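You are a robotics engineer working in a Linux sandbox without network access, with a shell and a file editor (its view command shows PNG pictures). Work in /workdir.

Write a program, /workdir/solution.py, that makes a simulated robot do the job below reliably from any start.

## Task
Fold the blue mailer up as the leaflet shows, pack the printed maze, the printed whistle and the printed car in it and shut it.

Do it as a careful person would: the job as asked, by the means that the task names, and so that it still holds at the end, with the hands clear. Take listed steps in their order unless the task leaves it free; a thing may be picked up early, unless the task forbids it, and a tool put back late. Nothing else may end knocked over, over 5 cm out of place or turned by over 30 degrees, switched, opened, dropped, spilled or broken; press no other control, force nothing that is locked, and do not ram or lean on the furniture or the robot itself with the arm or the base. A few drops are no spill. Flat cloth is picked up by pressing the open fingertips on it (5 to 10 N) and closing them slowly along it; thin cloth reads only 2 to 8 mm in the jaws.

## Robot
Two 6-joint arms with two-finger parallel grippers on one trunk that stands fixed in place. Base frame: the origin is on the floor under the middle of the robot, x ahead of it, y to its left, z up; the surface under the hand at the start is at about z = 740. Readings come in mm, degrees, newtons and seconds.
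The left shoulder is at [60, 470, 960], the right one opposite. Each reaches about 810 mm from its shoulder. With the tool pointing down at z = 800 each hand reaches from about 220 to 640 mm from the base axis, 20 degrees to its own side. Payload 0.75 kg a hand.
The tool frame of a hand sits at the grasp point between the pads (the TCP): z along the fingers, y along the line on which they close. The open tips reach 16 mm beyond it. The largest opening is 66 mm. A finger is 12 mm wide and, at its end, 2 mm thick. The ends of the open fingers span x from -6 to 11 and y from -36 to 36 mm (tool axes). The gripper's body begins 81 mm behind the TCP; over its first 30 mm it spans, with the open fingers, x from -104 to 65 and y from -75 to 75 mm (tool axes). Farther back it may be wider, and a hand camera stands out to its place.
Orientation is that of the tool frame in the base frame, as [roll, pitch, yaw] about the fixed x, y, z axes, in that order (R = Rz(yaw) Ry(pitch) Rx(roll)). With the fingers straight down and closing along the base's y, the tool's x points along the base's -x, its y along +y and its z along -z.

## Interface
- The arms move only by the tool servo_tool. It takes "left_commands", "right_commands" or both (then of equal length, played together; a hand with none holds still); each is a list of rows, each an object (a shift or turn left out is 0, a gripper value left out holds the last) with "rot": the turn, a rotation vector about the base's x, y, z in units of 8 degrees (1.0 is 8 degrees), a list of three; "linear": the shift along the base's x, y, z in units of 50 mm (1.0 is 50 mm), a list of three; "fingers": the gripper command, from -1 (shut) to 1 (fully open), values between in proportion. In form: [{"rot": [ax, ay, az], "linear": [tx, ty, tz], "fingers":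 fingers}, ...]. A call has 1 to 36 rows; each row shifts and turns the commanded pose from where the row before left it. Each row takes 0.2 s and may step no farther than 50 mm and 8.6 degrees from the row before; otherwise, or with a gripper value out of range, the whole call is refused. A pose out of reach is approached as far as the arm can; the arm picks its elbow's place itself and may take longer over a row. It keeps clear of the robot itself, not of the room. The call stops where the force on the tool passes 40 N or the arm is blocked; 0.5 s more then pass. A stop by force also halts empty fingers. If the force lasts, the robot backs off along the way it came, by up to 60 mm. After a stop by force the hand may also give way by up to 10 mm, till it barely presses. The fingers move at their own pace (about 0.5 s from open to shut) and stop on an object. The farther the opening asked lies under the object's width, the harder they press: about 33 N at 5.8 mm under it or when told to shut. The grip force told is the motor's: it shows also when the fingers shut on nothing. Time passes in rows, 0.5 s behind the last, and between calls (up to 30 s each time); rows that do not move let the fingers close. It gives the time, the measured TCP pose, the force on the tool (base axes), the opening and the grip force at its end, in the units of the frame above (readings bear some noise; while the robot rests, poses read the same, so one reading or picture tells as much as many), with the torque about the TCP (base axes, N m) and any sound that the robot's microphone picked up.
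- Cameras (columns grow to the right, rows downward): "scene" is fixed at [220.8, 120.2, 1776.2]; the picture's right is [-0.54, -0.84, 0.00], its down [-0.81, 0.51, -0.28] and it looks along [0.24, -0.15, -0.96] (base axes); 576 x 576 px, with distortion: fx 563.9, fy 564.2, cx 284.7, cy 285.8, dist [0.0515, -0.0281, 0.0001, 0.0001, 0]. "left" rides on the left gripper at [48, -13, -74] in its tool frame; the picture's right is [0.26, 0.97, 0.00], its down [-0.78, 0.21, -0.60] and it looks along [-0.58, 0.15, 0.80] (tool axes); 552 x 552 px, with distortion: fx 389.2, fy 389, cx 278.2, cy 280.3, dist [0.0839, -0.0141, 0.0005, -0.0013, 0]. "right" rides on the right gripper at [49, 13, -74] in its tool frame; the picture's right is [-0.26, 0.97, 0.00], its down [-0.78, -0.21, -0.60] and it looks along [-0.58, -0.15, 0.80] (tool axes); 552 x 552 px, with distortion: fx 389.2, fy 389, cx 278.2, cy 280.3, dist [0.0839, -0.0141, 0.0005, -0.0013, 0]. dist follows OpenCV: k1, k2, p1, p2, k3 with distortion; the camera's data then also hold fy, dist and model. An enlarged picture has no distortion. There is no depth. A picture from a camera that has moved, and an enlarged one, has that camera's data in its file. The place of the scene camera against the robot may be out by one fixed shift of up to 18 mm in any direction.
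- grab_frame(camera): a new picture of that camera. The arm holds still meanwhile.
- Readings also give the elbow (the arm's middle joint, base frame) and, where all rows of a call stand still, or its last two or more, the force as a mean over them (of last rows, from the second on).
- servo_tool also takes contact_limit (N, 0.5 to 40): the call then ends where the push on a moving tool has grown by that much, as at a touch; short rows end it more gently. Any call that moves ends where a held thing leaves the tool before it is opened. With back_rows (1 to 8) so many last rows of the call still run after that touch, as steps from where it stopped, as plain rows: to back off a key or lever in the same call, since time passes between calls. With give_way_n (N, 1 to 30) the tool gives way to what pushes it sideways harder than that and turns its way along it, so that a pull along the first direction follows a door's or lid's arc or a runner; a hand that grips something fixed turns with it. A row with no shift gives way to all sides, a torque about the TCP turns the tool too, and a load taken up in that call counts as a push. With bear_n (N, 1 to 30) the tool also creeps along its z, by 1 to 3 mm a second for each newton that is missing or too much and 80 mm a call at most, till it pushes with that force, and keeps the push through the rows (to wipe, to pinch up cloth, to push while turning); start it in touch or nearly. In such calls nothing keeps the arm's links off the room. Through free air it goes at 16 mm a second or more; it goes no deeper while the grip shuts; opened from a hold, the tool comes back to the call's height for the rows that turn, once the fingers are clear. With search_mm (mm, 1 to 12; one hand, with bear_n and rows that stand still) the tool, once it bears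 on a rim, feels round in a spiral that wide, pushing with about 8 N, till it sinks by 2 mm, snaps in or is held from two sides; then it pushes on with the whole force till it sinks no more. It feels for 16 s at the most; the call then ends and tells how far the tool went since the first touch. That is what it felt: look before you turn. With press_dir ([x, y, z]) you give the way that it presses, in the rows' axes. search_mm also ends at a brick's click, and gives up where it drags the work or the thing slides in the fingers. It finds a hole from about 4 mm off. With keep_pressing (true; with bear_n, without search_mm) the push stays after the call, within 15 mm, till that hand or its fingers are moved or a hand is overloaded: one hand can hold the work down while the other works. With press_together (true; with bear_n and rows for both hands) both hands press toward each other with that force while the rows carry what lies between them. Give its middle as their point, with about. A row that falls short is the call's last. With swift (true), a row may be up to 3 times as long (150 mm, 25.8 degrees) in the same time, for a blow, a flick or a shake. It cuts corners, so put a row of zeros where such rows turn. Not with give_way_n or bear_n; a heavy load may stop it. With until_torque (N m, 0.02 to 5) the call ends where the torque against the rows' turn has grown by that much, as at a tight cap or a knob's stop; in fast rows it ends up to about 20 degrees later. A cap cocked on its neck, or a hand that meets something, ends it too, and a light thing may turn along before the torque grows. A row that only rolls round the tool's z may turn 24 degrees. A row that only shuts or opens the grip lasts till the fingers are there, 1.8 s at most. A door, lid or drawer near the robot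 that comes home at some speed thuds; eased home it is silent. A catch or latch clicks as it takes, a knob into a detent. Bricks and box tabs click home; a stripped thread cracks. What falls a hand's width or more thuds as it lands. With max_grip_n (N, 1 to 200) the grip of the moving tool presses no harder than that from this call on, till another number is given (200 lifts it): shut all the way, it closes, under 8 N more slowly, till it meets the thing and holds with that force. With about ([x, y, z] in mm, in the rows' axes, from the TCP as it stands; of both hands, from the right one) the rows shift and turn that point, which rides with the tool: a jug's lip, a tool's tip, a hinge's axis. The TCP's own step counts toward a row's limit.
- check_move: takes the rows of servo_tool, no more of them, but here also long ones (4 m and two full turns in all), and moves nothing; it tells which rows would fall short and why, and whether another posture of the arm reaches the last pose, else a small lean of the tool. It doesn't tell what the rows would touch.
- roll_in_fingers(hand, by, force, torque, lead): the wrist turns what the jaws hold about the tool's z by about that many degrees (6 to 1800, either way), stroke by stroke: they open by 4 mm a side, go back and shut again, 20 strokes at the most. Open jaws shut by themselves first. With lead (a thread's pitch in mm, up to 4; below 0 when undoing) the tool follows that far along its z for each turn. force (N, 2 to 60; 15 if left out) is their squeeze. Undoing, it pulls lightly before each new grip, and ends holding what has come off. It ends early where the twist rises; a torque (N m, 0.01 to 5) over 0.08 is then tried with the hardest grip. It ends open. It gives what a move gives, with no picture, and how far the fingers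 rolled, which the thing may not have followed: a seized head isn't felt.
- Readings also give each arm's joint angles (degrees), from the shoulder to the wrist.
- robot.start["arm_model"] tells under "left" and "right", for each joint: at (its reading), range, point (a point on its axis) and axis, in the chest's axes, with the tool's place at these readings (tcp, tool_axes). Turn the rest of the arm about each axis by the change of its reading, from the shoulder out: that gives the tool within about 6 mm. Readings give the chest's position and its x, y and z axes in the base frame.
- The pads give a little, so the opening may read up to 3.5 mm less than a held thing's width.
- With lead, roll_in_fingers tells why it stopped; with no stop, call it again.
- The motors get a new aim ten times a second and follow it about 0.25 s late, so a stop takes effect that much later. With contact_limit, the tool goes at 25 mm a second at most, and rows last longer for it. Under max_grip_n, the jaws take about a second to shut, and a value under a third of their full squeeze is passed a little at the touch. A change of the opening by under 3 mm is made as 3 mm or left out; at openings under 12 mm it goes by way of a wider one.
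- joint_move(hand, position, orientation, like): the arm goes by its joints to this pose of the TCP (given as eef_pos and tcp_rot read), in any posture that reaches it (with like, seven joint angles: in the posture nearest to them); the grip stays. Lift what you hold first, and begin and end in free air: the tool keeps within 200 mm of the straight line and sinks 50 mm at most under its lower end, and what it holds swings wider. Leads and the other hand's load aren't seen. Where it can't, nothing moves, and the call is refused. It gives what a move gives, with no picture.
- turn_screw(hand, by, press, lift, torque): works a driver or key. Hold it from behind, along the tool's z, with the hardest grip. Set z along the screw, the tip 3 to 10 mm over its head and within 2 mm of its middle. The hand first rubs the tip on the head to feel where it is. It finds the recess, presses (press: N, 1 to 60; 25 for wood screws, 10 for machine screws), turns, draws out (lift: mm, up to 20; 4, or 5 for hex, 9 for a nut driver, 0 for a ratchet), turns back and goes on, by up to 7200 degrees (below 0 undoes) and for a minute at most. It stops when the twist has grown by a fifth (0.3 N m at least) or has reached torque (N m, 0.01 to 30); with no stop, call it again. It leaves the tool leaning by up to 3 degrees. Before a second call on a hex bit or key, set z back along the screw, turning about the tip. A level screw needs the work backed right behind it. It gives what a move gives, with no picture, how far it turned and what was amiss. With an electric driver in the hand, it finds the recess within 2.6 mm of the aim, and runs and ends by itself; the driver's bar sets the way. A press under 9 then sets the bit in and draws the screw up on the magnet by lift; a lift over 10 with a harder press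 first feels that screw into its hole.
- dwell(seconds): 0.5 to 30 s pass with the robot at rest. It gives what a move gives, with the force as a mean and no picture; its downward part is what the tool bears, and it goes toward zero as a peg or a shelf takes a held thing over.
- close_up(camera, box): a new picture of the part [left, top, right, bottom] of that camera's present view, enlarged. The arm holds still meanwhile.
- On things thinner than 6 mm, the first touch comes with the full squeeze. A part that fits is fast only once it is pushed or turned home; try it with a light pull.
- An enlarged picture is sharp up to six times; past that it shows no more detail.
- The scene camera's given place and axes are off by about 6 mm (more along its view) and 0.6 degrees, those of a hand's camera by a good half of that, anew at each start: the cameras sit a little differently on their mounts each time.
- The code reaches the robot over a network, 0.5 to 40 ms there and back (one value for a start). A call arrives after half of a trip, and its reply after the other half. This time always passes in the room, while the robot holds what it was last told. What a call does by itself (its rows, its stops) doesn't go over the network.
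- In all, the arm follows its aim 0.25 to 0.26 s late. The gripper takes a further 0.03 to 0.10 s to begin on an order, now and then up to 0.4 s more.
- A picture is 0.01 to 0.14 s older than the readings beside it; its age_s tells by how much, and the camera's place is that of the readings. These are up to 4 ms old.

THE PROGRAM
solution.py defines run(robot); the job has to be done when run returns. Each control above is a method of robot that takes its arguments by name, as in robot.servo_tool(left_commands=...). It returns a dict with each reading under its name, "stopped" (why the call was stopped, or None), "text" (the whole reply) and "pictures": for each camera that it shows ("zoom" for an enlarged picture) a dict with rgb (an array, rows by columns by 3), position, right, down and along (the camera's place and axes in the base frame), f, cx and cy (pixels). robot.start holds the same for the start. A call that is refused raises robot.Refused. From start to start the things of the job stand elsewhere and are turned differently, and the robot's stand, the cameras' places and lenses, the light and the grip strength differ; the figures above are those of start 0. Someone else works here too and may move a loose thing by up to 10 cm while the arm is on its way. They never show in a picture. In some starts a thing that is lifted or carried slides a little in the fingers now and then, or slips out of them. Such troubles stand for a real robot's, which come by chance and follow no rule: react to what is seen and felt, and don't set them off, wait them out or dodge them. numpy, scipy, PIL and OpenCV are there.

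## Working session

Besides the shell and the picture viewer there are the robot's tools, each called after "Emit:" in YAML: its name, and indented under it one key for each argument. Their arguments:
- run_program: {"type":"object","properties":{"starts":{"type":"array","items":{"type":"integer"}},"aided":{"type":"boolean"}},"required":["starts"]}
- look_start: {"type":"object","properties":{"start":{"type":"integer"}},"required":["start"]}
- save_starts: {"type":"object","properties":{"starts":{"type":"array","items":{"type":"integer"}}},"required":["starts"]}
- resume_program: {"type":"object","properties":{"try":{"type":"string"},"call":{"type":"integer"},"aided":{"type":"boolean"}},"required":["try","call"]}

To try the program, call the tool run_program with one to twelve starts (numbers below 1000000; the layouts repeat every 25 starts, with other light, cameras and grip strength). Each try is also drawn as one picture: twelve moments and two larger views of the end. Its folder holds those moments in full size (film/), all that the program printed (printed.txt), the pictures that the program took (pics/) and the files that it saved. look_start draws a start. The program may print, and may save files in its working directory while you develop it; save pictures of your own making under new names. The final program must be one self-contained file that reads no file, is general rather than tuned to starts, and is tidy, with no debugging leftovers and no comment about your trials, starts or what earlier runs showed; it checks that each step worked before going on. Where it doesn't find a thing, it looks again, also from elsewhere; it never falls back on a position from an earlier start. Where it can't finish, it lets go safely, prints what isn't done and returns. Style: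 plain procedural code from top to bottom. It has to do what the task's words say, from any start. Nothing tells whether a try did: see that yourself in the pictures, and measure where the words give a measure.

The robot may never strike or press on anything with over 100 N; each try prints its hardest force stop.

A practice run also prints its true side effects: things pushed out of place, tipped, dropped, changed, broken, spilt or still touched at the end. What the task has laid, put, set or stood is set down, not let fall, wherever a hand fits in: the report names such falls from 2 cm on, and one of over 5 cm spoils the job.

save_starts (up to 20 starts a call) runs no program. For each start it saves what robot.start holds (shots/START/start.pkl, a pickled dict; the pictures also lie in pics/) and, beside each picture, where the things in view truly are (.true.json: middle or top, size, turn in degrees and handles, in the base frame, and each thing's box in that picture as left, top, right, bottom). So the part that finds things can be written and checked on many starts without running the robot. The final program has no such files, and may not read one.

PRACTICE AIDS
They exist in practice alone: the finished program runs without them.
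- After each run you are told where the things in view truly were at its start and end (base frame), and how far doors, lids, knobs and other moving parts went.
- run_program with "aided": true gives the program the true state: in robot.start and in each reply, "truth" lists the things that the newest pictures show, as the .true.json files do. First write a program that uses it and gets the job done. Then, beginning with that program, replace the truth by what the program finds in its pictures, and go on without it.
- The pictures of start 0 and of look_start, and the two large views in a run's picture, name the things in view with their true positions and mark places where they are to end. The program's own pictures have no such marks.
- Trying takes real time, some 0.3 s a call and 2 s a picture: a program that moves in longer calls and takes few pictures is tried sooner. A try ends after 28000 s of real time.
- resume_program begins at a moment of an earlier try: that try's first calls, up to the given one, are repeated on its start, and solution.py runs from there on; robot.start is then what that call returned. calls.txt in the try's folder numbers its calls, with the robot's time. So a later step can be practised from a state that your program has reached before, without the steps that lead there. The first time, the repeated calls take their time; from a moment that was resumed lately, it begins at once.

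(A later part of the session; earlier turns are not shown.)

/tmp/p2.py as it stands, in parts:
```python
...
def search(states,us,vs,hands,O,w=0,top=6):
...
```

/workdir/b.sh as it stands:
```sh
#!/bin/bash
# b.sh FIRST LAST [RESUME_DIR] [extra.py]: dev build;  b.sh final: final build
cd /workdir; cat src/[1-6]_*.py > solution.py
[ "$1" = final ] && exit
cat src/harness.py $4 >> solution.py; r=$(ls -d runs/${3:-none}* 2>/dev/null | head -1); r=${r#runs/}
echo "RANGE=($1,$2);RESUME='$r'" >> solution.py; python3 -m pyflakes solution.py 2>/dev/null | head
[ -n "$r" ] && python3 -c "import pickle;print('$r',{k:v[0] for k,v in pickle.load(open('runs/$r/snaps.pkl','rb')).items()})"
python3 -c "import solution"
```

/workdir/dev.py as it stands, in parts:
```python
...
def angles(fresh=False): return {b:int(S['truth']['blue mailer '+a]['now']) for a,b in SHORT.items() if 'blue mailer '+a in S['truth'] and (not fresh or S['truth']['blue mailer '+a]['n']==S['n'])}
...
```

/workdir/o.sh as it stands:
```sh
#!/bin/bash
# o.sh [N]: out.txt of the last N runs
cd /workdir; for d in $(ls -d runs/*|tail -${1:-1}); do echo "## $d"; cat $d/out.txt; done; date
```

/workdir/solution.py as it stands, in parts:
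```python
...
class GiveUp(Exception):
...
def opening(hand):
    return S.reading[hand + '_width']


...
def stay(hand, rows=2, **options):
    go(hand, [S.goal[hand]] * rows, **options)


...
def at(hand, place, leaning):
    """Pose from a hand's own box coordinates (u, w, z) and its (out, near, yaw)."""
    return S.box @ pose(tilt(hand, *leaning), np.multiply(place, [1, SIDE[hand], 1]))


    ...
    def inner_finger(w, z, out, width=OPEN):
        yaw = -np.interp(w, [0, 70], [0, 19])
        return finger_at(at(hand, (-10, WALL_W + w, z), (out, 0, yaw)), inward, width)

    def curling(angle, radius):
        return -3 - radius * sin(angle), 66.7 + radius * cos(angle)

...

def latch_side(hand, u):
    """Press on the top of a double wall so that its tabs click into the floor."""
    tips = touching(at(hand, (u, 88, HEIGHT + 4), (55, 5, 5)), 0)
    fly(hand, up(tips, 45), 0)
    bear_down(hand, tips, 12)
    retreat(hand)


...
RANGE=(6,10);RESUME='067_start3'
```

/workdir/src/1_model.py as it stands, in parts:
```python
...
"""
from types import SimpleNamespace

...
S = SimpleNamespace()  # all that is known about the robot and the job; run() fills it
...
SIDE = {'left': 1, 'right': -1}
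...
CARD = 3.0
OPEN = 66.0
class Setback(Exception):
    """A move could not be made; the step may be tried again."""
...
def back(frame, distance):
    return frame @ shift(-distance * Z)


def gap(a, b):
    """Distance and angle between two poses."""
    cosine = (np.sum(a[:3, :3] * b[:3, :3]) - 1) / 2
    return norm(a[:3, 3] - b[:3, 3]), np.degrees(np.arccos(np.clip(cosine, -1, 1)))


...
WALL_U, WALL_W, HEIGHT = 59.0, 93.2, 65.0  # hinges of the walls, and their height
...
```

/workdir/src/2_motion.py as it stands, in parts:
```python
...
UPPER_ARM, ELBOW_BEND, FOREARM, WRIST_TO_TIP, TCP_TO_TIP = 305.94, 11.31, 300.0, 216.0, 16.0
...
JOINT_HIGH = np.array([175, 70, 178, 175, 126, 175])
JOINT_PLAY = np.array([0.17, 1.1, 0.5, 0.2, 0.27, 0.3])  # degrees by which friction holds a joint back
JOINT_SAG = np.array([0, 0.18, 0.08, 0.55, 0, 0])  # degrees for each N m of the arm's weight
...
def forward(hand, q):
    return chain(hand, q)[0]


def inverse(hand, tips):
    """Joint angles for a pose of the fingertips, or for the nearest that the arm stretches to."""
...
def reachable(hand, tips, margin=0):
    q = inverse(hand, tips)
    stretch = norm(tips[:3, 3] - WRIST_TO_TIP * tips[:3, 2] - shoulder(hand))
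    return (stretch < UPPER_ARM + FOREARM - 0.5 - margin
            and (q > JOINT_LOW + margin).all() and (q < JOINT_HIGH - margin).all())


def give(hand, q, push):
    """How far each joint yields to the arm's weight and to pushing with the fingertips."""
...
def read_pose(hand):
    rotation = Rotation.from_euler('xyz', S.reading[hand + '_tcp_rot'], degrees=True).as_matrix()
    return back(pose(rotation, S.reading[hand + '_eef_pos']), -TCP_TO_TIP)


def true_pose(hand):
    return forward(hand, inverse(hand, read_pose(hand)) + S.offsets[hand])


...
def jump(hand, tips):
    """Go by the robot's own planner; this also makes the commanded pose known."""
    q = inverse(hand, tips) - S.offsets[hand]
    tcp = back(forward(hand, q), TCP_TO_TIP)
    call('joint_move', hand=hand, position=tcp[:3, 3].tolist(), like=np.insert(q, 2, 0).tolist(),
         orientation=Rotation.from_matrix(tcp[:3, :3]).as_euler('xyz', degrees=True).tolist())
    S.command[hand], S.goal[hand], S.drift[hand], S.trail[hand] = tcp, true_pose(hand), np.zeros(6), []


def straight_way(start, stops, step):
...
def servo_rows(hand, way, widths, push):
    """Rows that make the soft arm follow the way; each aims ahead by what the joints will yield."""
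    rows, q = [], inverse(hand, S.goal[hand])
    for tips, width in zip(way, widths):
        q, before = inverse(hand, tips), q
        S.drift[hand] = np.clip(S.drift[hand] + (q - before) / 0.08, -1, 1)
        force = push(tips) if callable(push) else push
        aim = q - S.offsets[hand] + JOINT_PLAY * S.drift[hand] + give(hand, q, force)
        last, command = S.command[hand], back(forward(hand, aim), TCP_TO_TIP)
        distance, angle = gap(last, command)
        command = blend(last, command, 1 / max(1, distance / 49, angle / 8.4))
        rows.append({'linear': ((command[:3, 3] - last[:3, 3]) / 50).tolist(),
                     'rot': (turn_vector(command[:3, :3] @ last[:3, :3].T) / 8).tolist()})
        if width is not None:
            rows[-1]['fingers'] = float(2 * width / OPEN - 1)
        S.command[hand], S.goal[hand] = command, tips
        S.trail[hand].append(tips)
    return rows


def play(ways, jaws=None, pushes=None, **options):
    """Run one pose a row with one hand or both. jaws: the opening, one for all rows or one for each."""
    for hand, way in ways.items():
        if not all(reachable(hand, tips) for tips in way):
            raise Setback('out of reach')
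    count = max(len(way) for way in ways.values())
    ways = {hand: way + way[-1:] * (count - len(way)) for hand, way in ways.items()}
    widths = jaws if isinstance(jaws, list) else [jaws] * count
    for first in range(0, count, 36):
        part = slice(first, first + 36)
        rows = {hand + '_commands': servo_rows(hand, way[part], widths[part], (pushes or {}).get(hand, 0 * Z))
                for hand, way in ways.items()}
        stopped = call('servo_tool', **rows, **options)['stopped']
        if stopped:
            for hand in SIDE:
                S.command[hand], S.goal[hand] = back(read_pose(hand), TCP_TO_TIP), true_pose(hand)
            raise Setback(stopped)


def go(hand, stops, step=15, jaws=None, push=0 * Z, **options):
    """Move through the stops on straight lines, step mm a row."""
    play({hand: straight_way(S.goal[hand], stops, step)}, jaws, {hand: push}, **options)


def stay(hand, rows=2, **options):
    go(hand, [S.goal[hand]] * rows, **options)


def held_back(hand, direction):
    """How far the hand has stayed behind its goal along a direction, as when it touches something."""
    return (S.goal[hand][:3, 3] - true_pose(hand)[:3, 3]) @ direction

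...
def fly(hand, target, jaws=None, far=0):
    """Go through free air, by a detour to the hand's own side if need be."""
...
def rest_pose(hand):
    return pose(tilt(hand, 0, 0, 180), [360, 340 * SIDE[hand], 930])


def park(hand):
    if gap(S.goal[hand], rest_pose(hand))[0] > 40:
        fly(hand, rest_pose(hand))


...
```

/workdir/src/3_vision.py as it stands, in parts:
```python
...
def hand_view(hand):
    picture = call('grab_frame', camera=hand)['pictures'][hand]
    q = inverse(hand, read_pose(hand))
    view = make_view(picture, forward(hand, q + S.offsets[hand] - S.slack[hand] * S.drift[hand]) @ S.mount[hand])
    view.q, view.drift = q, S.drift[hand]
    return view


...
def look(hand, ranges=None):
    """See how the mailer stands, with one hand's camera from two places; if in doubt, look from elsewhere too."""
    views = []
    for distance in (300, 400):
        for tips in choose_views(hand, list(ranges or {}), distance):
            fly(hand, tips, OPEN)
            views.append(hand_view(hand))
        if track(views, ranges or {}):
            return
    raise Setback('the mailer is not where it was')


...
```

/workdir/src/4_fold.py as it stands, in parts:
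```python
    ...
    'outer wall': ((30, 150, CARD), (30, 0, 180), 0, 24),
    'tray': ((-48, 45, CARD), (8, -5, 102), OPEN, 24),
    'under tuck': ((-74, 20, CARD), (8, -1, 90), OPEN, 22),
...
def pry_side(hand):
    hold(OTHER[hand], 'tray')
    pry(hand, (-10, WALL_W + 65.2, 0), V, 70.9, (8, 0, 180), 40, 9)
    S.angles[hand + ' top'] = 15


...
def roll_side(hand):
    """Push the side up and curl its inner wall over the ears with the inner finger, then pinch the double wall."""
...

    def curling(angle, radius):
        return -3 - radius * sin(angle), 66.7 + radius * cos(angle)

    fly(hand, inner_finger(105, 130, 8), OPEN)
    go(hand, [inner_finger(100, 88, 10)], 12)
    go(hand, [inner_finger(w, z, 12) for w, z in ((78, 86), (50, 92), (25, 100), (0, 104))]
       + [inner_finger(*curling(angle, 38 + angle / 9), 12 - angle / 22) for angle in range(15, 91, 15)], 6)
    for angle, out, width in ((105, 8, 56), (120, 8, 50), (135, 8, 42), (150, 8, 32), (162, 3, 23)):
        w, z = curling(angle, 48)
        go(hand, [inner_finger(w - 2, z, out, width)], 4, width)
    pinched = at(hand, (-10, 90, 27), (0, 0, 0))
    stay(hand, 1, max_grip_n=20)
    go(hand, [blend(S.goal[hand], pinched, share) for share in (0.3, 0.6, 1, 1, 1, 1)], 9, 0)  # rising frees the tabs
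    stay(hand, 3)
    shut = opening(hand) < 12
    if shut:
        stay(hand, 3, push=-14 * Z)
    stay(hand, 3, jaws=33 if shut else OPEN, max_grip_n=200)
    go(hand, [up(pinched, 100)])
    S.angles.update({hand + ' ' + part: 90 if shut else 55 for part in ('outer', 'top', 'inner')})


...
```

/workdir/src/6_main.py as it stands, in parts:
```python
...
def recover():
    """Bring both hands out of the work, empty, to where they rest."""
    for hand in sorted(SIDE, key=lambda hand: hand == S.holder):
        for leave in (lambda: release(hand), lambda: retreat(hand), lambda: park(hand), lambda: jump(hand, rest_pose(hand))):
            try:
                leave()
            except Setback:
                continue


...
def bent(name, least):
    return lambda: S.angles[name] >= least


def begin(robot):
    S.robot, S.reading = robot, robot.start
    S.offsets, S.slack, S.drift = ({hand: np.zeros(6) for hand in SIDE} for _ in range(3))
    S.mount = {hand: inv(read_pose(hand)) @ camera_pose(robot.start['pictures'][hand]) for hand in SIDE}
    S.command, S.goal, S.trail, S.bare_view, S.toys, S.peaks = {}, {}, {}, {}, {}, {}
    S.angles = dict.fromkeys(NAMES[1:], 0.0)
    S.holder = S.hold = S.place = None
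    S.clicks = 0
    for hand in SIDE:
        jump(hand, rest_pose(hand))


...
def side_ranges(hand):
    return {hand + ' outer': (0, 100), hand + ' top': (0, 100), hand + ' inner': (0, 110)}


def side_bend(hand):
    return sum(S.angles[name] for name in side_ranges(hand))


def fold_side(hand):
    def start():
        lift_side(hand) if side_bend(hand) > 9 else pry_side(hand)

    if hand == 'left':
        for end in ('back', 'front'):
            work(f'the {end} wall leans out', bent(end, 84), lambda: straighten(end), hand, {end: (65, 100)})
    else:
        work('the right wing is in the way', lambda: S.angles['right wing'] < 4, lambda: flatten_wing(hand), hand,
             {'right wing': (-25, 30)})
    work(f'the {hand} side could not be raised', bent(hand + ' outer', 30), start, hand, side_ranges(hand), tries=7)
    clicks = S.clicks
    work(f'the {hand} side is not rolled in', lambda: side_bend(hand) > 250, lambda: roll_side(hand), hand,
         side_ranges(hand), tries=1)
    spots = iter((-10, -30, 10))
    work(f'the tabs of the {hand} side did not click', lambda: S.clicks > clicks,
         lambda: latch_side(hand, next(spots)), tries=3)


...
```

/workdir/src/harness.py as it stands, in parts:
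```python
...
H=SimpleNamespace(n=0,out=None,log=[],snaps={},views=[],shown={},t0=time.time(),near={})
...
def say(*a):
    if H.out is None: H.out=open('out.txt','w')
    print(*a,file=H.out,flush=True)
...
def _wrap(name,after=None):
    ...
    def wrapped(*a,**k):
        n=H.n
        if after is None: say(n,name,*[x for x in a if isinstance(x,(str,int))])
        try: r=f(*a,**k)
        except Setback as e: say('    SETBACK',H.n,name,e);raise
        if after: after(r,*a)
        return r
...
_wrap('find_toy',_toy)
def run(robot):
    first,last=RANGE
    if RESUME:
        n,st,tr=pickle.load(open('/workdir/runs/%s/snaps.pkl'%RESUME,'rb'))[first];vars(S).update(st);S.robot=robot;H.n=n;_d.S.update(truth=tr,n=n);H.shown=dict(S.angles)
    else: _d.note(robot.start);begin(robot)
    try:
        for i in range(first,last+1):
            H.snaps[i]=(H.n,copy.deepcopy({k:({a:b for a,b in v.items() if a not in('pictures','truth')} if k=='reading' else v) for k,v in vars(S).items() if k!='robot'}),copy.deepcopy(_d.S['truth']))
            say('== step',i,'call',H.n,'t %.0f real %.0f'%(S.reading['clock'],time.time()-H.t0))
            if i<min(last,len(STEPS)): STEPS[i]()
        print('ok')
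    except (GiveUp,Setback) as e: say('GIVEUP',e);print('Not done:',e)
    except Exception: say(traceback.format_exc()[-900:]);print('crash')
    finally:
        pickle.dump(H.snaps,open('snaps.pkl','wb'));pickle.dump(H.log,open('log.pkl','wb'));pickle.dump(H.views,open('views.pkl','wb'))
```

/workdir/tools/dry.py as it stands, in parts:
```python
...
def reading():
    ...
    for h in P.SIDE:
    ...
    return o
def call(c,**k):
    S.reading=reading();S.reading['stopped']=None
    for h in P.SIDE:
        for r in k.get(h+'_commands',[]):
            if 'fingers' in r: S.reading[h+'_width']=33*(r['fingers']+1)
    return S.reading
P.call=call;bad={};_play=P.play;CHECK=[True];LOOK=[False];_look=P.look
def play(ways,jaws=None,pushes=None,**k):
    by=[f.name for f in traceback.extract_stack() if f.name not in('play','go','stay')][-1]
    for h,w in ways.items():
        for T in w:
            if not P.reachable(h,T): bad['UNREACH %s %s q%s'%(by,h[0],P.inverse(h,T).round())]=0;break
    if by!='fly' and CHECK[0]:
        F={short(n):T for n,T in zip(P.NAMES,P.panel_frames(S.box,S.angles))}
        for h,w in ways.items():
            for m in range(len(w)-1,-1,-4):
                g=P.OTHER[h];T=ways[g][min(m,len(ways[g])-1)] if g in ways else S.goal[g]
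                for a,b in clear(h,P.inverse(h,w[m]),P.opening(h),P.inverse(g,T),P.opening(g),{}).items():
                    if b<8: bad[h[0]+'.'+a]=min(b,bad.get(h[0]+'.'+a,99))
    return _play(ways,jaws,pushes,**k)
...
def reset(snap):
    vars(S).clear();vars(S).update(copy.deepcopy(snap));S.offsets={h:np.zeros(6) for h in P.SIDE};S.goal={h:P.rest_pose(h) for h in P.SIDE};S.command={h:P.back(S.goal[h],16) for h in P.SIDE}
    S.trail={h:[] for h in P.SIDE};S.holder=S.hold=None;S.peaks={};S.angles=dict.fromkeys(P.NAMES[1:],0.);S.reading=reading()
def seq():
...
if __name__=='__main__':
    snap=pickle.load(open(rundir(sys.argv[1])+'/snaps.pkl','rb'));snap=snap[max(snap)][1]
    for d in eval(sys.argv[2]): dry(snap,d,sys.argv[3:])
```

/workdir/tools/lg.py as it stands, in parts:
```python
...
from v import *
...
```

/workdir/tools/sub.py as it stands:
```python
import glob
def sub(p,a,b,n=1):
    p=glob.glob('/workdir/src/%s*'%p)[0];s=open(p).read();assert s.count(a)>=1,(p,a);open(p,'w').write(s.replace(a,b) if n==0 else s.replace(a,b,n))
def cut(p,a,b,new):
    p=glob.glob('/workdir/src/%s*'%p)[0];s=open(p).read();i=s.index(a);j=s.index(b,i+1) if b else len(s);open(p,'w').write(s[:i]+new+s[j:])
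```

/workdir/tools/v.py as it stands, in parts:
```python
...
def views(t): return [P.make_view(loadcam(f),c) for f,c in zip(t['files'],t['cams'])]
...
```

```bash
cd /workdir/tools && python3 - <<'E'
from sub import *
sub('1',"from types import","import re\nfrom types import")
sub('2',"JOINT_PLAY = np.array([0.17, 1.1, 0.5, 0.2, 0.27, 0.3])  # degrees by which friction holds a joint back","JOINT_PLAY = np.array([0.2, 0.62, 0.38, 0.2, 0.3, 0.27])  # degrees by which friction holds an unloaded joint back")
sub('2',"""        force = push(tips) if callable(push) else push
        aim = q - S.offsets[hand] + JOINT_PLAY * S.drift[hand] + give(hand, q, force)
""","""        S.push[hand] = push(tips) if callable(push) else push
        friction = (JOINT_PLAY + 0.45 * abs(give(hand, q, 0 * Z))) * S.drift[hand]
        aim = q - S.offsets[hand] + friction + give(hand, q, S.push[hand])
""")
sub('2',"np.zeros(6), []\n","np.zeros(6), []\n    S.unsure.discard(hand)\n")
cut('2',"def play(","def go(",'''def play(ways, jaws=None, pushes=None, **options):
    """Run one pose a row with one hand or both. jaws: the opening, one for all rows or one for each."""
    for hand, way in ways.items():
        if not all(reachable(hand, tips) for tips in way):
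            raise Setback('out of reach')
    count, pushes = max(len(way) for way in ways.values()), dict(pushes or {})
    ways = {hand: way + way[-1:] * (count - len(way)) for hand, way in ways.items()}
    widths = jaws if isinstance(jaws, list) else [jaws] * count
    working, first = list(ways), 0
    while first < count:
        part = slice(first, first + 36)
        rows = {hand + '_commands': servo_rows(hand, way[part], widths[part] if hand in working else [None] * 36,
                                               pushes.get(hand, 0 * Z)) for hand, way in ways.items()}
        stopped = call('servo_tool', **rows, **options)['stopped']
        if not stopped:
            first += 36
            continue
        for hand in SIDE:  # a stop drops the commands of both hands
            q = inverse(hand, read_pose(hand))
            S.command[hand] = back(forward(hand, q + 0.75 * give(hand, q, 0 * Z)), TCP_TO_TIP)
            S.unsure.add(hand)
        row = re.search(r'row (\\d+).*left the tool', stopped)
        if not row:
            S.goal = {hand: true_pose(hand) for hand in SIDE}
            raise Setback(stopped)
        first = min(first + int(row.group(1)), count - 1)  # card slipping between the fingers is no reason to halt
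        for hand in set(SIDE) - set(ways):
            ways[hand], pushes[hand] = [S.goal[hand]] * count, S.push.get(hand, 0 * Z)


''')
sub('2',"""def park(hand):
    if gap(S.goal[hand], rest_pose(hand))[0] > 40:
        fly(hand, rest_pose(hand))
""",'''def fly_out(hand, target, jaws=None):
    """Fly to a pose well clear of everything; there the commanded pose is made known again if a stop has lost it."""
    fly(hand, target, jaws)
    if hand in S.unsure:
        jump(hand, target)


def park(hand):
    if gap(S.goal[hand], rest_pose(hand))[0] > 40 or hand in S.unsure:
        fly_out(hand, rest_pose(hand))
''')
sub('3',"""            fly(hand, tips, OPEN)
            views.append(hand_view(hand))""","""            fly_out(hand, tips, OPEN)
            views.append(hand_view(hand))""")
sub('6',"S.command, S.goal, S.trail, S.bare_view, S.toys, S.peaks = {}, {}, {}, {}, {}, {}","S.command, S.goal, S.push, S.trail, S.bare_view, S.toys, S.peaks = ({} for _ in range(7))\n    S.unsure = set()")
sub('6',"lambda: park(hand), lambda: jump(hand, rest_pose(hand))):","lambda: park(hand)):")
sub('4',"    S.angles[hand + ' top'] = 15\n","    S.angles[hand + ' inner'] = 17\n")
sub('4',"""    for angle, out, width in ((105, 8, 56)""","""    S.angles.update({hand + ' outer': 52, hand + ' top': 54, hand + ' inner': 35})  # as it would spring back
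    for angle, out, width in ((105, 8, 56)""")
sub('4',"""    S.angles.update({hand + ' ' + part: 90 if shut else 55 for part in ('outer', 'top', 'inner')})
""","""    if shut:
        S.angles.update({hand + ' ' + part: 90 for part in ('outer', 'top', 'inner')})
""")
sub('6',"{hand + ' outer': (0, 100), hand + ' top': (0, 100), hand + ' inner': (0, 110)}","{hand + ' outer': (0, 100), hand + ' inner': (-5, 110)}")
sub('6',"sum(S.angles[name] for name in side_ranges(hand))","sum(S.angles[hand + ' ' + part] for part in ('outer', 'top', 'inner'))")
sub('6',"side_bend(hand) > 9 else","side_bend(hand) > 12 else")
sub('harness',"vars(S).update(st);","vars(S).update(dict(push={},unsure=set()));vars(S).update(st);")
sub('../tools/dry',"S.peaks={};","S.peaks={};S.push={};S.unsure=set();")
E
cd ..; ./b.sh 8 10 068
```

```text
068_start3 {6: 261, 7: 282, 8: 314}
```

Emit:
resume_program:
  try: "068_start3"
  call: 314
  aided: true

```text
start 3: the program ran to its end; ended at 901 s after 59 calls; force stops 0; side effects: order box is still touched; picture: runs/069_start3/film.png
truly, at the start (base frame, mm): blue mailer middle [325.0, -43.0, 741.0], turned -85.0 degrees; printed maze middle [397.0, 268.0, 748.0], turned -177.0 degrees; blue mailer inside top [329.0, -43.0, 743.0], turned -85.0 degrees; printed whistle middle [603.0, 107.0, 748.0], turned -79.0 degrees; printed car middle [510.0, 215.0, 749.0], turned -163.0 degrees; blue mailer back wall middle [417.0, -36.0, 741.0], turned to -0.0 degrees (shut 90.0, open 0.0); blue mailer right outer wall middle [336.0, -169.0, 741.0], turned to -0.0 degrees (shut 90.0, open 0.0); blue mailer front wall middle [234.0, -51.0, 741.0], turned to 0.0 degrees (shut 90.0, open 0.0); blue mailer right back ear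 middle [425.0, -152.0, 741.0], turned to 0.0 degrees (shut 90.0, open 0.0); blue mailer left outer wall middle [315.0, 82.0, 741.0], turned to -0.0 degrees (shut 90.0, open 0.0); blue mailer right wall top middle [339.0, -205.0, 741.0], turned to 0.0 degrees (shut 90.0, open 0.0); blue mailer left back ear middle [406.0, 80.0, 741.0], turned to 0.0 degrees (shut 90.0, open 0.0); blue mailer right front ear middle [245.0, -167.0, 741.0], turned to -0.0 degrees (shut 90.0, open 0.0); blue mailer lid middle [506.0, -29.0, 741.0], turned to -0.0 degrees (shut 90.0, open 0.0); blue mailer left front ear middle [226.0, 65.0, 741.0], turned to -0.0 degrees (shut 90.0, open 0.0); blue mailer right lid wing middle [515.0, -134.0, 741.0], turned to 0.0 degrees (shut 90.0, open 0.0)
truly, at the end (base frame, mm): blue mailer middle [396.0, -99.0, 741.0], turned -89.0 degrees; printed maze middle [378.0, 348.0, 748.0], turned -156.0 degrees; blue mailer inside top [400.0, -98.0, 743.0], turned -89.0 degrees; printed whistle middle [550.0, 350.0, 748.0], turned 12.0 degrees; printed car middle [458.0, 349.0, 749.0], turned -155.0 degrees; blue mailer right front ear middle [364.0, -190.0, 774.0], turned to 88.5 degrees (shut 90.0, open 0.0); blue mailer front wall middle [336.0, -100.0, 774.0], turned to 88.0 degrees (shut 90.0, open 0.0); blue mailer right outer wall middle [399.0, -225.0, 742.0], turned to 0.7 degrees (shut 90.0, open 0.0); blue mailer right back ear middle [432.0, -187.0, 774.0], turned to 92.5 degrees (shut 90.0, open 0.0); blue mailer back wall middle [457.0, -97.0, 774.0], turned to 87.0 degrees (shut 90.0, open 0.0); blue mailer right wall top middle [399.0, -260.0, 742.0], turned to 0.0 degrees (shut 90.0, open 0.0); blue mailer left front ear middle [361.0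, -9.0, 774.0], turned to 88.8 degrees (shut 90.0, open 0.0); blue mailer right inner wall middle [400.0, -296.0, 743.0], turned to -0.1 degrees (shut 90.0, open 0.0); blue mailer right lid wing middle [455.0, -202.0, 865.0], turned to 18.0 degrees (shut 90.0, open 0.0); blue mailer lid middle [461.0, -97.0, 864.0], turned to 0.7 degrees (shut 90.0, open 0.0); blue mailer left back ear middle [429.0, -7.0, 774.0], turned to 88.4 degrees (shut 90.0, open 0.0)
truly, parts that move: blue mailer back wall turns from 90 (shut) to 0 (open) degrees: -0 at the start, -0 to 92.3 on the way, 87 at the end; blue mailer right outer wall turns from 90 (shut) to 0 (open) degrees: -0 at the start, -0 to 0.8 on the way, 0.7 at the end; blue mailer front wall turns from 90 (shut) to 0 (open) degrees: 0 at the start, 0 to 91.7 on the way, 88 at the end; blue mailer right back ear turns from 90 (shut) to 0 (open) degrees: 0 at the start, -10 to 155.1 on the way, 92.5 at the end; blue mailer left outer wall turns from 90 (shut) to 0 (open) degrees: -0 at the start, -0.2 to 90.4 on the way, 51.7 at the end; blue mailer right wall top turns from 90 (shut) to 0 (open) degrees: 0 at the start, 0 to 0.2 on the way, 0 at the end; blue mailer left back ear turns from 90 (shut) to 0 (open) degrees: 0 at the start, -10 to 152.7 on the way, 88.4 at the end; blue mailer right front ear turns from 90 (shut) to 0 (open) degrees: -0 at the start, -11.2 to 148.5 on the way, 88.5 at the end
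Not done: the left side is not rolled in
```

```bash
cd /workdir && ./o.sh
```

```text
## runs/069_start3
== step 8 call 314 t 773 real 77
314 straighten back
   322 see 0.90 393,-96,1.3 e-3,2,0.2 back=88
322 straighten front
   330 see 0.91 394,-96,1.4 e-2,2,0.3 front=88
330 pry_side left
   344 see 0.91 395,-97,1.5 e-1,1,0.4 topL=1(4) innerL=17
344 lift_side left
   356 see 0.93 394,-97,1.4 e-2,1,0.4 outerL=51
356 roll_side left
   373 see 0.91 393,-97,1.3 e-3,1,0.2 topL=55 innerL=35 earBL=89
GIVEUP the left side is not rolled in
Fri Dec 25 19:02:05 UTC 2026
```

```bash
cd /workdir && python3 tools/lg.py 069 357 372 outerL topL innerL earFL earBL back front; tail -5 runs/049*/out.txt; for r in 049 052 054; do grep -h -A8 "pinch105" runs/$r*/out.txt | tail -12; done; grep -n "pinch\|def side" exp/*.py | cut -c1-220 | tail -20
```

```text
357 fly l r17 B396,-98,1.0 outerL=51 topL=4 innerL=17 earFL=90 earBL=91 back=87 front=88
358 roll_side l r4 B396,-98,1.0 l[-20 224  79] d[ 0.3  0.6 -4. ] F[ 1 -1  3] w66 outerL=51 topL=4 innerL=17 earFL=90 earBL=91 back=87 front=88
359 roll_side l r33 B396,-98,1.0 l[-9 74 63] d[ 1.3 -0.9  0.9] F[-8 12  3] w66 outerL=90 topL=54 innerL=39 earFL=90 earBL=91 back=87 front=88
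360 roll_side l r4 B396,-98,1.0 l[-8 67 53] d[ 2.4 -2.6  2.4] F[-10  15   5] w57 outerL=90 topL=64 innerL=40 earFL=90 earBL=91 back=87 front=88
361 roll_side l r3 B397,-98,0.6 l[-8 70 39] d[ 2.4 -0.9 -0.2] F[ 2 -3  5] w50 outerL=90 topL=82 innerL=39 earFL=91 earBL=91 back=87 front=88
362 roll_side l r3 B397,-99,0.6 l[-8 74 27] d[ 1.7 -1.  -3. ] F[ 2 -4  5] w42 outerL=90 topL=99 innerL=39 earFL=90 earBL=91 back=87 front=88
363 roll_side l r3 B397,-99,0.6 l[-8 78 26] d[ 1.9 -1.8  3.1] F[  9 -14  -2] w32 outerL=90 topL=99 innerL=48 earFL=91 earBL=90 back=87 front=88
364 roll_side l r2 B397,-99,0.3 l[-7 82 26] d[ 3.3 -2.7  5.8] F[-7 11  4] w23 outerL=90 topL=99 innerL=60 earFL=90 earBL=90 back=87 front=88
365 roll_side l r1 B397,-99,0.3 l[-7 82 26] d[ 3.2 -2.5  5.8] F[-7 13  4] w23 outerL=90 topL=99 innerL=60 earFL=90 earBL=90 back=87 front=88
366 roll_side l r6 B396,-99,1.0 l[-9 85 27] d[ 1.2 -5.4 -0. ] F[-5  7  0] w21 outerL=89 topL=97 innerL=65 earFL=90 earBL=89 back=87 front=88
367 roll_side l r3 B396,-99,1.0 l[-9 85 27] d[ 0.8 -5.2  0.1] F[-5  7 -2] w21 outerL=89 topL=96 innerL=66 earFL=90 earBL=89 back=87 front=88
368 roll_side l r3 B396,-99,1.0 l[-9 84 27] d[ 1.4 -5.7  0. ] F[ 5 -7  1] w66 outerL=88 topL=87 innerL=51 earFL=89 earBL=89 back=87 front=88
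369 roll_side l r7 B396,-99,1.1 l[-12  87 128] d[-1.8 -2.7  0.6] F[ 0  0 -5] w66 outerL=52 topL=56 innerL=35 earFL=89 earBL=88 back=87 front=88
370 fly l r20 B396,-99,1.1 outerL=52 topL=56 innerL=35 earFL=89 earBL=88 back=87 front=88
372 fly l r12 B396,-99,1.1 outerL=52 topL=56 innerL=35 earFL=89 earBL=88 back=87 front=88
183 light l e 3,2,0 F 0,2,11 w9 
  close 184 l.rail/other.cube=7
184 open l e 0,3,-4 F -2,5,-0 w33 
  close 185 l.rail/other.cube=13
185 up l e 0,1,1 F -0,1,-4 w33 
exp/s3.py:84:def side1(h):
exp/s3.py:94:def side2(h):
exp/s3.py:104:        w,z=C(g,48);go1(h,[P(w-2,z,8 if g<160 else 3,width)],step=4,f=width/33-1);show('pinch%d'%g,h)
exp/s4.py:81:def side1(h):
exp/s4.py:91:def side2(h):
exp/s4.py:100:        w,z=C(g,48);go1(h,[P(w-2,z,8 if g<160 else 3,width)],step=4,f=width/33-1);show('pinch%d'%g,h)
```

```bash
cd /workdir && ls runs/052*/ ; for r in 048 049 050 051 052 053; do echo "## $r"; grep -v close runs/$r*/out.txt | grep -A9 "pinch135\|^[0-9]* shut" | tail -14 | cut -c1-170; done
```

```text
calls.txt
film
film.png
log.pkl
out.txt
pics
printed.txt
solution.py
## 048
172 pinch135 l e 4,2,5 F 2,-1,6 w40 topL=69 innerL=64 box=391,-91,741,3,0
173 pinch150 l e 5,2,4 F 9,-12,-0 w31 topL=82 innerL=68
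174 pinch162 l e 5,1,5 F -7,13,4 w23 topL=88 innerL=72
175 pinch172 l e 5,-1,7 F 7,-13,-2 w18 front=89 topL=81 innerL=86 earBL=89
178 shut l e 5,1,10 F -8,16,10 w9 topL=69 innerL=110 box=391,-92,741,3,0
180 open l e 2,1,4 F -5,11,2 w33 outerL=88 innerL=96
## 049
## 050
## 051
228 pinch135 r e -1,2,2 F 2,3,6 w42 topR=99 innerR=35
229 pinch150 r e 0,2,2 F 2,2,6 w31 innerR=52
230 pinch162 r e 0,4,3 F -9,-6,6 w24 innerR=60
231 pinch172 r e 1,5,5 F 9,10,-1 w19 topR=83 innerR=83 earFR=89 earBR=89
233 shut r e 0,5,8 F -5,-2,21 w18 topR=80 innerR=87
234 down r e 0,5,8 F -3,-2,24 w18 
235 open r e -4,1,-5 F -5,-4,0 w33 box=390,-89,741,3,0
## 052
232 shut r e -1,2,1 F 0,1,-6 w13 topR=71 innerR=102 earFR=89 earBR=89
233 shut r e -0,1,1 F -1,-2,-8 w9 topR=69 innerR=110
234 down r e -0,0,1 F 7,4,3 w9 
235 down r e 0,1,1 F 8,4,13 w9 topR=71
236 open r e -1,2,1 F -1,-2,-5 w33 topR=77 innerR=102
## 053
```

```bash
cd /workdir && tail -22 runs/052*/solution.py | cut -c1-260; cat runs/052*/out.txt | grep -v close | cut -c1-150; grep -h "heard" runs/05[2-4]*/out.txt | head
```

```text
    B=box()
    def P(a,out=0):
        o=(45,np.interp(a,[20,100],[-10,0]),20) if e>0 else (45,10,160)
        return at(h,np.array([e*59,89.8,np.interp(a,[40,top],[17,14])])+47*np.array([-e*sd(a),cd(a),0])+(5+out)*np.array([e*cd(a),sd(a),0]),o,B)
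    fly(h,back(P(-24,10),70),-1);go1(h,[P(-24,10)],step=12)
    for a,b in ((-24,20),(20,55),(55,top)): go1(h,[P(c) for c in np.linspace(a,b,6)[1:]],step=6);show('flick%d'%b,h)
    wait(5);go1(h,[P(a) for a in np.linspace(top,50,5)]+[back(P(50,4),70)],step=10);show('off',h)
def nudge_walls(h):
    B=box();P=lambda u:at(h,[u,118,125],(75,-10,110),B)
    fly(h,back(P(108),50),-1);go1(h,[P(108),P(56)],step=8);show('nudgeB',h);go1(h,[P(85),back(P(85),60)],step=12);show('off',h)
    P=lambda u:at(h,[u,62,45],(10,20,150),B)
    fly(h,back(P(-84),50),-1);go1(h,[P(-84)],step=12);go1(h,[P(-62)],step=4);show('nudgeF',h);go1(h,[P(-75),back(P(-75),60)],step=12);show('off',h)
def go(robot):
    begin(robot,resume=('051_start3',230));h='right';B=box();s=-1
    T=pose([-12,s*90,27],-Z,U,B)
    go1(h,[S['goal'][h]],max_grip_n=20)
    go1(h,[blend(S['goal'][h],T,t) for t in (.3,.6,1,1,1,1)],f=-1,step=9);show('shut',h)
    go1(h,[T]*3);show('shut',h)
    go1(h,[T]*3,p=[0,0,-14]);show('down',h)
    go1(h,[T]*3,p=[0,0,-22]);show('down',h)
    go1(h,[T]*3,f=0,max_grip_n=200);show('open',h);go1(h,[up(T,100)])
    park(h);unhold('left');park('left');zoom(app(B,[0,0,40]),150)
232 shut r e -1,2,1 F 0,1,-6 w13 topR=71 innerR=102 earFR=89 earBR=89
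233 shut r e -0,1,1 F -1,-2,-8 w9 topR=69 innerR=110
234 down r e -0,0,1 F 7,4,3 w9 
235 down r e 0,1,1 F 8,4,13 w9 topR=71
236 open r e -1,2,1 F -1,-2,-5 w33 topR=77 innerR=102
```

```bash
cd /workdir/tools && python3 - <<'E'
from sub import *
cut('4',"    for angle, out, width in ((105, 8, 56)","def latch_side",'''    for angle, width in ((105, 56), (120, 50), (135, 42), (150, 32)):
        w, z = curling(angle, 48)
        go(hand, [inner_finger(w - 2, z, 8, width)], 4, width)
    shut = any(pinch_side(hand, force) for force in (7, 7, 12, 5))
    if shut:
        stay(hand, 3, jaws=0, max_grip_n=25)
        stay(hand, 3, push=-14 * Z)
        S.angles.update({hand + ' ' + part: 90 for part in ('outer', 'top', 'inner')})
    stay(hand, 3, jaws=33 if shut else OPEN, max_grip_n=200)
    go(hand, [at(hand, (-10, 90, 127), (0, 0, 0))])


def pinch_side(hand, force):
    """Pinch the double wall lightly and draw the hand up: that lifts the tabs over the floor to their slots."""
    def pinching(width, z):
        return at(hand, (-10, 90 - (width - 9) / 2, z), (2, 0, 0))

    go(hand, [pinching(30, 15)], 5, 30)
    go(hand, [pinching(22, 15)] * 3, 5, 0, max_grip_n=force)
    go(hand, [pinching(19, 21), pinching(9, 36)], 2)
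    stay(hand)
    return opening(hand) < 12


''')
h='harness'
sub(h,"        if after is None: say(n,name,","        if after is None: H.snaps['c%d'%n]=_snap();say(n,name,")
sub(h,"def run(robot):","def _snap():\n    return (H.n,dict(copy.deepcopy({k:({a:b for a,b in v.items() if a not in('pictures','truth')} if k=='reading' else v) for k,v in vars(S).items() if k not in('robot','bare_view')}),bare_view=S.bare_view),copy.deepcopy(_d.S['truth']))\ndef run(robot):")
cut(h,"            H.snaps[i]=","            say('== step","            H.snaps[i]=_snap()\n")
sub(h,"first,last=RANGE","first,last=RANGE;key=first\n    if isinstance(first,str): first,key=first.split(':');first,key=int(first),'c'+key")
sub(h,"'rb'))[first]","'rb'))[key]")
E
cd ..; cat > b.sh <<'E'
#!/bin/bash
# b.sh FIRST[:CALL] LAST [RESUME_RUN] [extra.py]: dev build;  b.sh final: final build
cd /workdir; cat src/[1-6]_*.py > solution.py
[ "$1" = final ] && exit
cat src/harness.py $4 >> solution.py; r=$(ls -d runs/${3:-none}* 2>/dev/null | head -1); r=${r#runs/}
f=$1; [[ $f == *:* ]] && f="'$f'"
echo "RANGE=($f,$2);RESUME='$r'" >> solution.py; python3 -m pyflakes solution.py 2>/dev/null | head
[ -n "$r" ] && python3 -c "import pickle;print('$r',{k:v[0] for k,v in pickle.load(open('runs/$r/snaps.pkl','rb')).items() if isinstance(k,int)})"
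python3 -c "import solution"
E
sed -i 's/snap\[max(snap)\]/snap[max(k for k in snap if isinstance(k,int))]/' tools/dry.py
./b.sh 8 10 068
```

```text
068_start3 {6: 261, 7: 282, 8: 314}
```

Emit:
resume_program:
  try: "068_start3"
  call: 314
  aided: true

```text
start 3: the program ran to its end; ended at 923 s after 71 calls; force stops 0; side effects: order box is still touched; picture: runs/070_start3/film.png
truly, at the start (base frame, mm): blue mailer middle [325.0, -43.0, 741.0], turned -85.0 degrees; printed maze middle [397.0, 268.0, 748.0], turned -177.0 degrees; blue mailer inside top [329.0, -43.0, 743.0], turned -85.0 degrees; printed whistle middle [603.0, 107.0, 748.0], turned -79.0 degrees; printed car middle [510.0, 215.0, 749.0], turned -163.0 degrees; blue mailer back wall middle [417.0, -36.0, 741.0], turned to -0.0 degrees (shut 90.0, open 0.0); blue mailer right outer wall middle [336.0, -169.0, 741.0], turned to -0.0 degrees (shut 90.0, open 0.0); blue mailer front wall middle [234.0, -51.0, 741.0], turned to 0.0 degrees (shut 90.0, open 0.0); blue mailer right back ear middle [425.0, -152.0, 741.0], turned to 0.0 degrees (shut 90.0, open 0.0); blue mailer left outer wall middle [315.0, 82.0, 741.0], turned to -0.0 degrees (shut 90.0, open 0.0); blue mailer right wall top middle [339.0, -205.0, 741.0], turned to 0.0 degrees (shut 90.0, open 0.0); blue mailer left back ear middle [406.0, 80.0, 741.0], turned to 0.0 degrees (shut 90.0, open 0.0); blue mailer right front ear middle [245.0, -167.0, 741.0], turned to -0.0 degrees (shut 90.0, open 0.0); blue mailer lid middle [506.0, -29.0, 741.0], turned to -0.0 degrees (shut 90.0, open 0.0); blue mailer left front ear middle [226.0, 65.0, 741.0], turned to -0.0 degrees (shut 90.0, open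 0.0); blue mailer right lid wing middle [515.0, -134.0, 741.0], turned to 0.0 degrees (shut 90.0, open 0.0)
truly, at the end (base frame, mm): blue mailer middle [394.0, -96.0, 741.0], turned -87.0 degrees; printed maze middle [378.0, 348.0, 748.0], turned -156.0 degrees; blue mailer inside top [398.0, -96.0, 743.0], turned -87.0 degrees; printed whistle middle [550.0, 350.0, 748.0], turned 12.0 degrees; printed car middle [458.0, 349.0, 749.0], turned -155.0 degrees; blue mailer right front ear middle [364.0, -188.0, 774.0], turned to 88.5 degrees (shut 90.0, open 0.0); blue mailer front wall middle [334.0, -99.0, 774.0], turned to 87.6 degrees (shut 90.0, open 0.0); blue mailer right outer wall middle [400.0, -222.0, 742.0], turned to 0.2 degrees (shut 90.0, open 0.0); blue mailer right back ear middle [433.0, -183.0, 774.0], turned to 92.5 degrees (shut 90.0, open 0.0); blue mailer back wall middle [455.0, -93.0, 774.0], turned to 86.5 degrees (shut 90.0, open 0.0); blue mailer right wall top middle [401.0, -258.0, 742.0], turned to 0.1 degrees (shut 90.0, open 0.0); blue mailer left front ear middle [356.0, -7.0, 774.0], turned to 89.6 degrees (shut 90.0, open 0.0); blue mailer left inner wall middle [390.0, -10.0, 777.0], turned to 109.0 degrees (shut 90.0, open 0.0); blue mailer left wall top middle [390.0, -6.0, 808.0], turned to 69.4 degrees (shut 90.0, open 0.0); blue mailer left outer wall middle [390.0, -3.0, 774.0], turned to 89.9 degrees (shut 90.0, open 0.0); blue mailer right inner wall middle [403.0, -293.0, 742.0], turned to -0.1 degrees (shut 90.0, open 0.0)
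truly, parts that move: blue mailer back wall turns from 90 (shut) to 0 (open) degrees: -0 at the start, -0 to 92.3 on the way, 86.5 at the end; blue mailer right outer wall turns from 90 (shut) to 0 (open) degrees: -0 at the start, -0 to 0.2 on the way, 0.2 at the end; blue mailer front wall turns from 90 (shut) to 0 (open) degrees: 0 at the start, 0 to 91.7 on the way, 87.6 at the end; blue mailer right back ear turns from 90 (shut) to 0 (open) degrees: 0 at the start, 0 to 92.7 on the way, 92.5 at the end; blue mailer left outer wall turns from 90 (shut) to 0 (open) degrees: -0 at the start, -0 to 90.4 on the way, 89.9 at the end; blue mailer right wall top turns from 90 (shut) to 0 (open) degrees: 0 at the start, 0 to 0.1 on the way, 0.1 at the end; blue mailer left back ear turns from 90 (shut) to 0 (open) degrees: 0 at the start, 0 to 91.3 on the way, 89.6 at the end; blue mailer right front ear turns from 90 (shut) to 0 (open) degrees: -0 at the start, -0 to 88.6 on the way, 88.5 at the end
Not done: the left side is not rolled in
```

```bash
cd /workdir && ./o.sh; python3 tools/lg.py "" 362 376 outerL topL innerL
```

```text
## runs/070_start3
== step 8 call 314 t 773 real 0
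314 straighten back
   322 see 0.90 393,-96,1.2 e-3,2,0.2 back=88
322 straighten front
   330 see 0.93 394,-96,1.4 e-2,2,0.3 front=88
330 pry_side left
   344 see 0.92 395,-97,1.4 e-1,1,0.3 innerL=17
344 lift_side left
    close 349 lift_side l.rail/innerL=4
   356 see 0.93 395,-97,1.4 e-2,1,0.4 outerL=50
356 roll_side left
    362 STOP stopped in row 3 (left hand): the held thing left the tool; the commanded pose is now the measured one ['wrapped', 'roll_side']
    close 365 pinch_side l.rail/other.cube=3
    close 366 pinch_side l.rail/other.cube=6
    close 367 pinch_side l.rail/other.cube=7
    close 369 pinch_side l.rail/other.cube=3
    close 370 pinch_side l.rail/other.cube=6
    close 371 pinch_side l.rail/other.cube=7
    close 373 pinch_side l.rail/other.cube=3
    close 374 pinch_side l.rail/other.cube=6
    close 375 pinch_side l.rail/other.cube=7
   385 see 0.88 391,-95,3.1 e-3,1,0.5 outerL=88(90) topL=90(69) innerL=17(109)
GIVEUP the left side is not rolled in
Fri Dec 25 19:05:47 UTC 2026
362 roll_side l r3 B397,-98,0.8 l[-7 74 32] d[ 3.2 -0.9  2.1] F[ 4 -4  0] w41 outerL=90 topL=92 innerL=42
363 roll_side lr r1 B397,-98,0.8 l[-11  77  22] d[-0.8  2.1 -8.2] F[-1  1  1] w41 r[-53 -48   3] d[-2.8 -1.5 -1.2] F[ 4  3 34] w65 outerL=89 topL=98 innerL=47
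364 roll_side l r3 B397,-98,0.7 l[-11  79  24] d[-0.9 -0.8  1.5] F[  9 -15  -4] w32 outerL=89 topL=98 innerL=52
365 pinch_side l r2 B397,-98,0.7 l[-8 81 19] d[2.4 1.4 3.9] F[-9 15  6] w29 outerL=89 topL=98 innerL=58
366 pinch_side l r3 B397,-98,0.7 l[-8 82 15] d[ 2.  -1.2  0.2] F[ 12 -19   0] w26 outerL=89 topL=98 innerL=64
367 pinch_side l r12 B397,-98,0.8 l[-13  87  36] d[-3.4 -3.5  0. ] F[ 12 -22  -7] w19 outerL=89 topL=95 innerL=67
368 pinch_side l r2 B397,-98,0.8 l[-14  87  37] d[-3.7 -3.3  0.7] F[ 10 -20  -6] w18 outerL=89 topL=95 innerL=68
369 pinch_side l r5 B397,-99,0.7 l[-9 80 16] d[0.7 0.3 1.2] F[ 4 -4  3] w31 outerL=89 topL=95 innerL=61
370 pinch_side l r3 B397,-99,0.7 l[-10  82  15] d[ 0.3 -1.1  0. ] F[ 12 -20   0] w25 outerL=89 topL=96 innerL=66
371 pinch_side l r12 B397,-99,0.7 l[-15  86  34] d[-4.7 -3.6 -1.9] F[  8 -17  -8] w18 outerL=89 topL=90 innerL=74
372 pinch_side l r2 B397,-99,0.7 l[-15  87  36] d[-4.8 -2.9 -0.2] F[ 11 -23  -8] w17 outerL=89 topL=89 innerL=76
373 pinch_side l r5 B397,-98,0.7 l[-10  81  18] d[-0.2  1.4  2.8] F[-10  19   5] w28 outerL=90 topL=93 innerL=65
374 pinch_side l r3 B397,-98,0.7 l[-10  83  17] d[-0.  -0.4  1.7] F[ 10 -13  -6] w23 outerL=89 topL=92 innerL=72
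375 pinch_side l r12 B395,-97,1.8 l[-14  91  22] d[ -4.1   1.2 -13.9] F[ 17 -26 -13] w9 outerL=90 topL=71 innerL=109
376 pinch_side l r2 B395,-97,2.0 l[-15  92  22] d[ -5.    1.6 -13.8] F[ 14 -26 -14] w9 outerL=90 topL=71 innerL=109
```

```bash
cd /workdir/tools && python3 - <<'E'
from sub import *
sub('4',"'tray': ((-48, 45, CARD)","'tray': ((-62, 45, CARD)")
sub('4',"(7, 7, 12, 5))","(13, 13, 18, 10))")
sub('4',"""        stay(hand, 3, jaws=0, max_grip_n=25)
        stay(hand, 3, push=-14 * Z)
""","""        S.goal[hand] = true_pose(hand)
        stay(hand, 3, jaws=0, max_grip_n=20)
        stay(hand, 3, push=-14 * Z)
""")
sub('4',"pinching(9, 36)], 2)","pinching(9, 34)], 2)")
sub('4',"(-10, 90 - (width - 9) / 2, z), (2, 0, 0))","(-10, 90 - (width - 9) / 2, z), (width / 6, 0, 0))")
sub('4',"(-10, WALL_W + 65.2, 0), V, 70.9","(-18, WALL_W + 65.2, 0), V, 70.9")
sub('6',"""lambda: side_bend(hand) > 250, lambda: roll_side(hand), hand,
         side_ranges(hand), tries=1)""","""bent(hand + ' outer', 80), lambda: roll_side(hand), hand,
         {hand + ' outer': (30, 100)}, tries=1)""")
sub('../tools/dry',"if 'fingers' in r: S.reading[h+'_width']=33*(r['fingers']+1)","if 'fingers' in r: S.reading[h+'_width']=max(33*(r['fingers']+1),9*('max_grip_n' in k))")
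E
python3 dry.py 070 "[(0,0,0)]"; cd ..; ./b.sh 8 11 068
```

```text
068_start3 {6: 261, 7: 282, 8: 314}
```

Emit:
resume_program:
  try: "068_start3"
  call: 314
  aided: true

```text
start 3: the program ran to its end; ended at 1110 s after 157 calls; force stops 0; side effects: order box is still touched; picture: runs/071_start3/film.png
truly, at the start (base frame, mm): blue mailer middle [325.0, -43.0, 741.0], turned -85.0 degrees; printed maze middle [397.0, 268.0, 748.0], turned -177.0 degrees; blue mailer inside top [329.0, -43.0, 743.0], turned -85.0 degrees; printed whistle middle [603.0, 107.0, 748.0], turned -79.0 degrees; printed car middle [510.0, 215.0, 749.0], turned -163.0 degrees; blue mailer back wall middle [417.0, -36.0, 741.0], turned to -0.0 degrees (shut 90.0, open 0.0); blue mailer right outer wall middle [336.0, -169.0, 741.0], turned to -0.0 degrees (shut 90.0, open 0.0); blue mailer front wall middle [234.0, -51.0, 741.0], turned to 0.0 degrees (shut 90.0, open 0.0); blue mailer right back ear middle [425.0, -152.0, 741.0], turned to 0.0 degrees (shut 90.0, open 0.0); blue mailer left outer wall middle [315.0, 82.0, 741.0], turned to -0.0 degrees (shut 90.0, open 0.0); blue mailer right wall top middle [339.0, -205.0, 741.0], turned to 0.0 degrees (shut 90.0, open 0.0); blue mailer left back ear middle [406.0, 80.0, 741.0], turned to 0.0 degrees (shut 90.0, open 0.0); blue mailer right front ear middle [245.0, -167.0, 741.0], turned to -0.0 degrees (shut 90.0, open 0.0); blue mailer lid middle [506.0, -29.0, 741.0], turned to -0.0 degrees (shut 90.0, open 0.0); blue mailer left front ear middle [226.0, 65.0, 741.0], turned to -0.0 degrees (shut 90.0, open 0.0); blue mailer right lid wing middle [515.0, -134.0, 741.0], turned to 0.0 degrees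 (shut 90.0, open 0.0)
truly, at the end (base frame, mm): blue mailer middle [394.0, -98.0, 741.0], turned -90.0 degrees; printed maze middle [378.0, 348.0, 748.0], turned -156.0 degrees; blue mailer inside top [398.0, -98.0, 743.0], turned -90.0 degrees; printed whistle middle [550.0, 350.0, 748.0], turned 12.0 degrees; printed car middle [458.0, 349.0, 749.0], turned -155.0 degrees; blue mailer front wall middle [334.0, -99.0, 774.0], turned to 88.5 degrees (shut 90.0, open 0.0); blue mailer left front ear middle [360.0, -8.0, 773.0], turned to 89.5 degrees (shut 90.0, open 0.0); blue mailer right lid wing middle [460.0, -204.0, 864.0], turned to -2.7 degrees (shut 90.0, open 0.0); blue mailer right wall top middle [395.0, -188.0, 808.0], turned to 69.4 degrees (shut 90.0, open 0.0); blue mailer left inner wall middle [394.0, -12.0, 776.0], turned to 97.9 degrees (shut 90.0, open 0.0); blue mailer left outer wall middle [394.0, -5.0, 774.0], turned to 89.6 degrees (shut 90.0, open 0.0); blue mailer left wall top middle [394.0, -8.0, 807.0], turned to 81.4 degrees (shut 90.0, open 0.0); blue mailer right inner wall middle [395.0, -184.0, 777.0], turned to 108.8 degrees (shut 90.0, open 0.0); blue mailer right outer wall middle [395.0, -192.0, 774.0], turned to 89.9 degrees (shut 90.0, open 0.0); blue mailer right back ear middle [428.0, -188.0, 773.0], turned to 89.6 degrees (shut 90.0, open 0.0); blue mailer right front ear middle [361.0, -188.0, 773.0], turned to 89.6 degrees (shut 90.0, open 0.0)
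truly, parts that move: blue mailer back wall turns from 90 (shut) to 0 (open) degrees: -0 at the start, -0 to 92.3 on the way, 88.2 at the end; blue mailer right outer wall turns from 90 (shut) to 0 (open) degrees: -0 at the start, -0 to 90.4 on the way, 89.9 at the end; blue mailer front wall turns from 90 (shut) to 0 (open) degrees: 0 at the start, 0 to 91.6 on the way, 88.5 at the end; blue mailer right back ear turns from 90 (shut) to 0 (open) degrees: 0 at the start, 0 to 92.7 on the way, 89.6 at the end; blue mailer left outer wall turns from 90 (shut) to 0 (open) degrees: -0 at the start, -0 to 90.4 on the way, 89.6 at the end; blue mailer right wall top turns from 90 (shut) to 0 (open) degrees: 0 at the start, 0 to 99.4 on the way, 69.4 at the end; blue mailer left back ear turns from 90 (shut) to 0 (open) degrees: 0 at the start, 0 to 91.3 on the way, 89.5 at the end; blue mailer right front ear turns from 90 (shut) to 0 (open) degrees: -0 at the start, -0 to 90.1 on the way, 89.6 at the end
Not done: the tabs of the right side did not click
```

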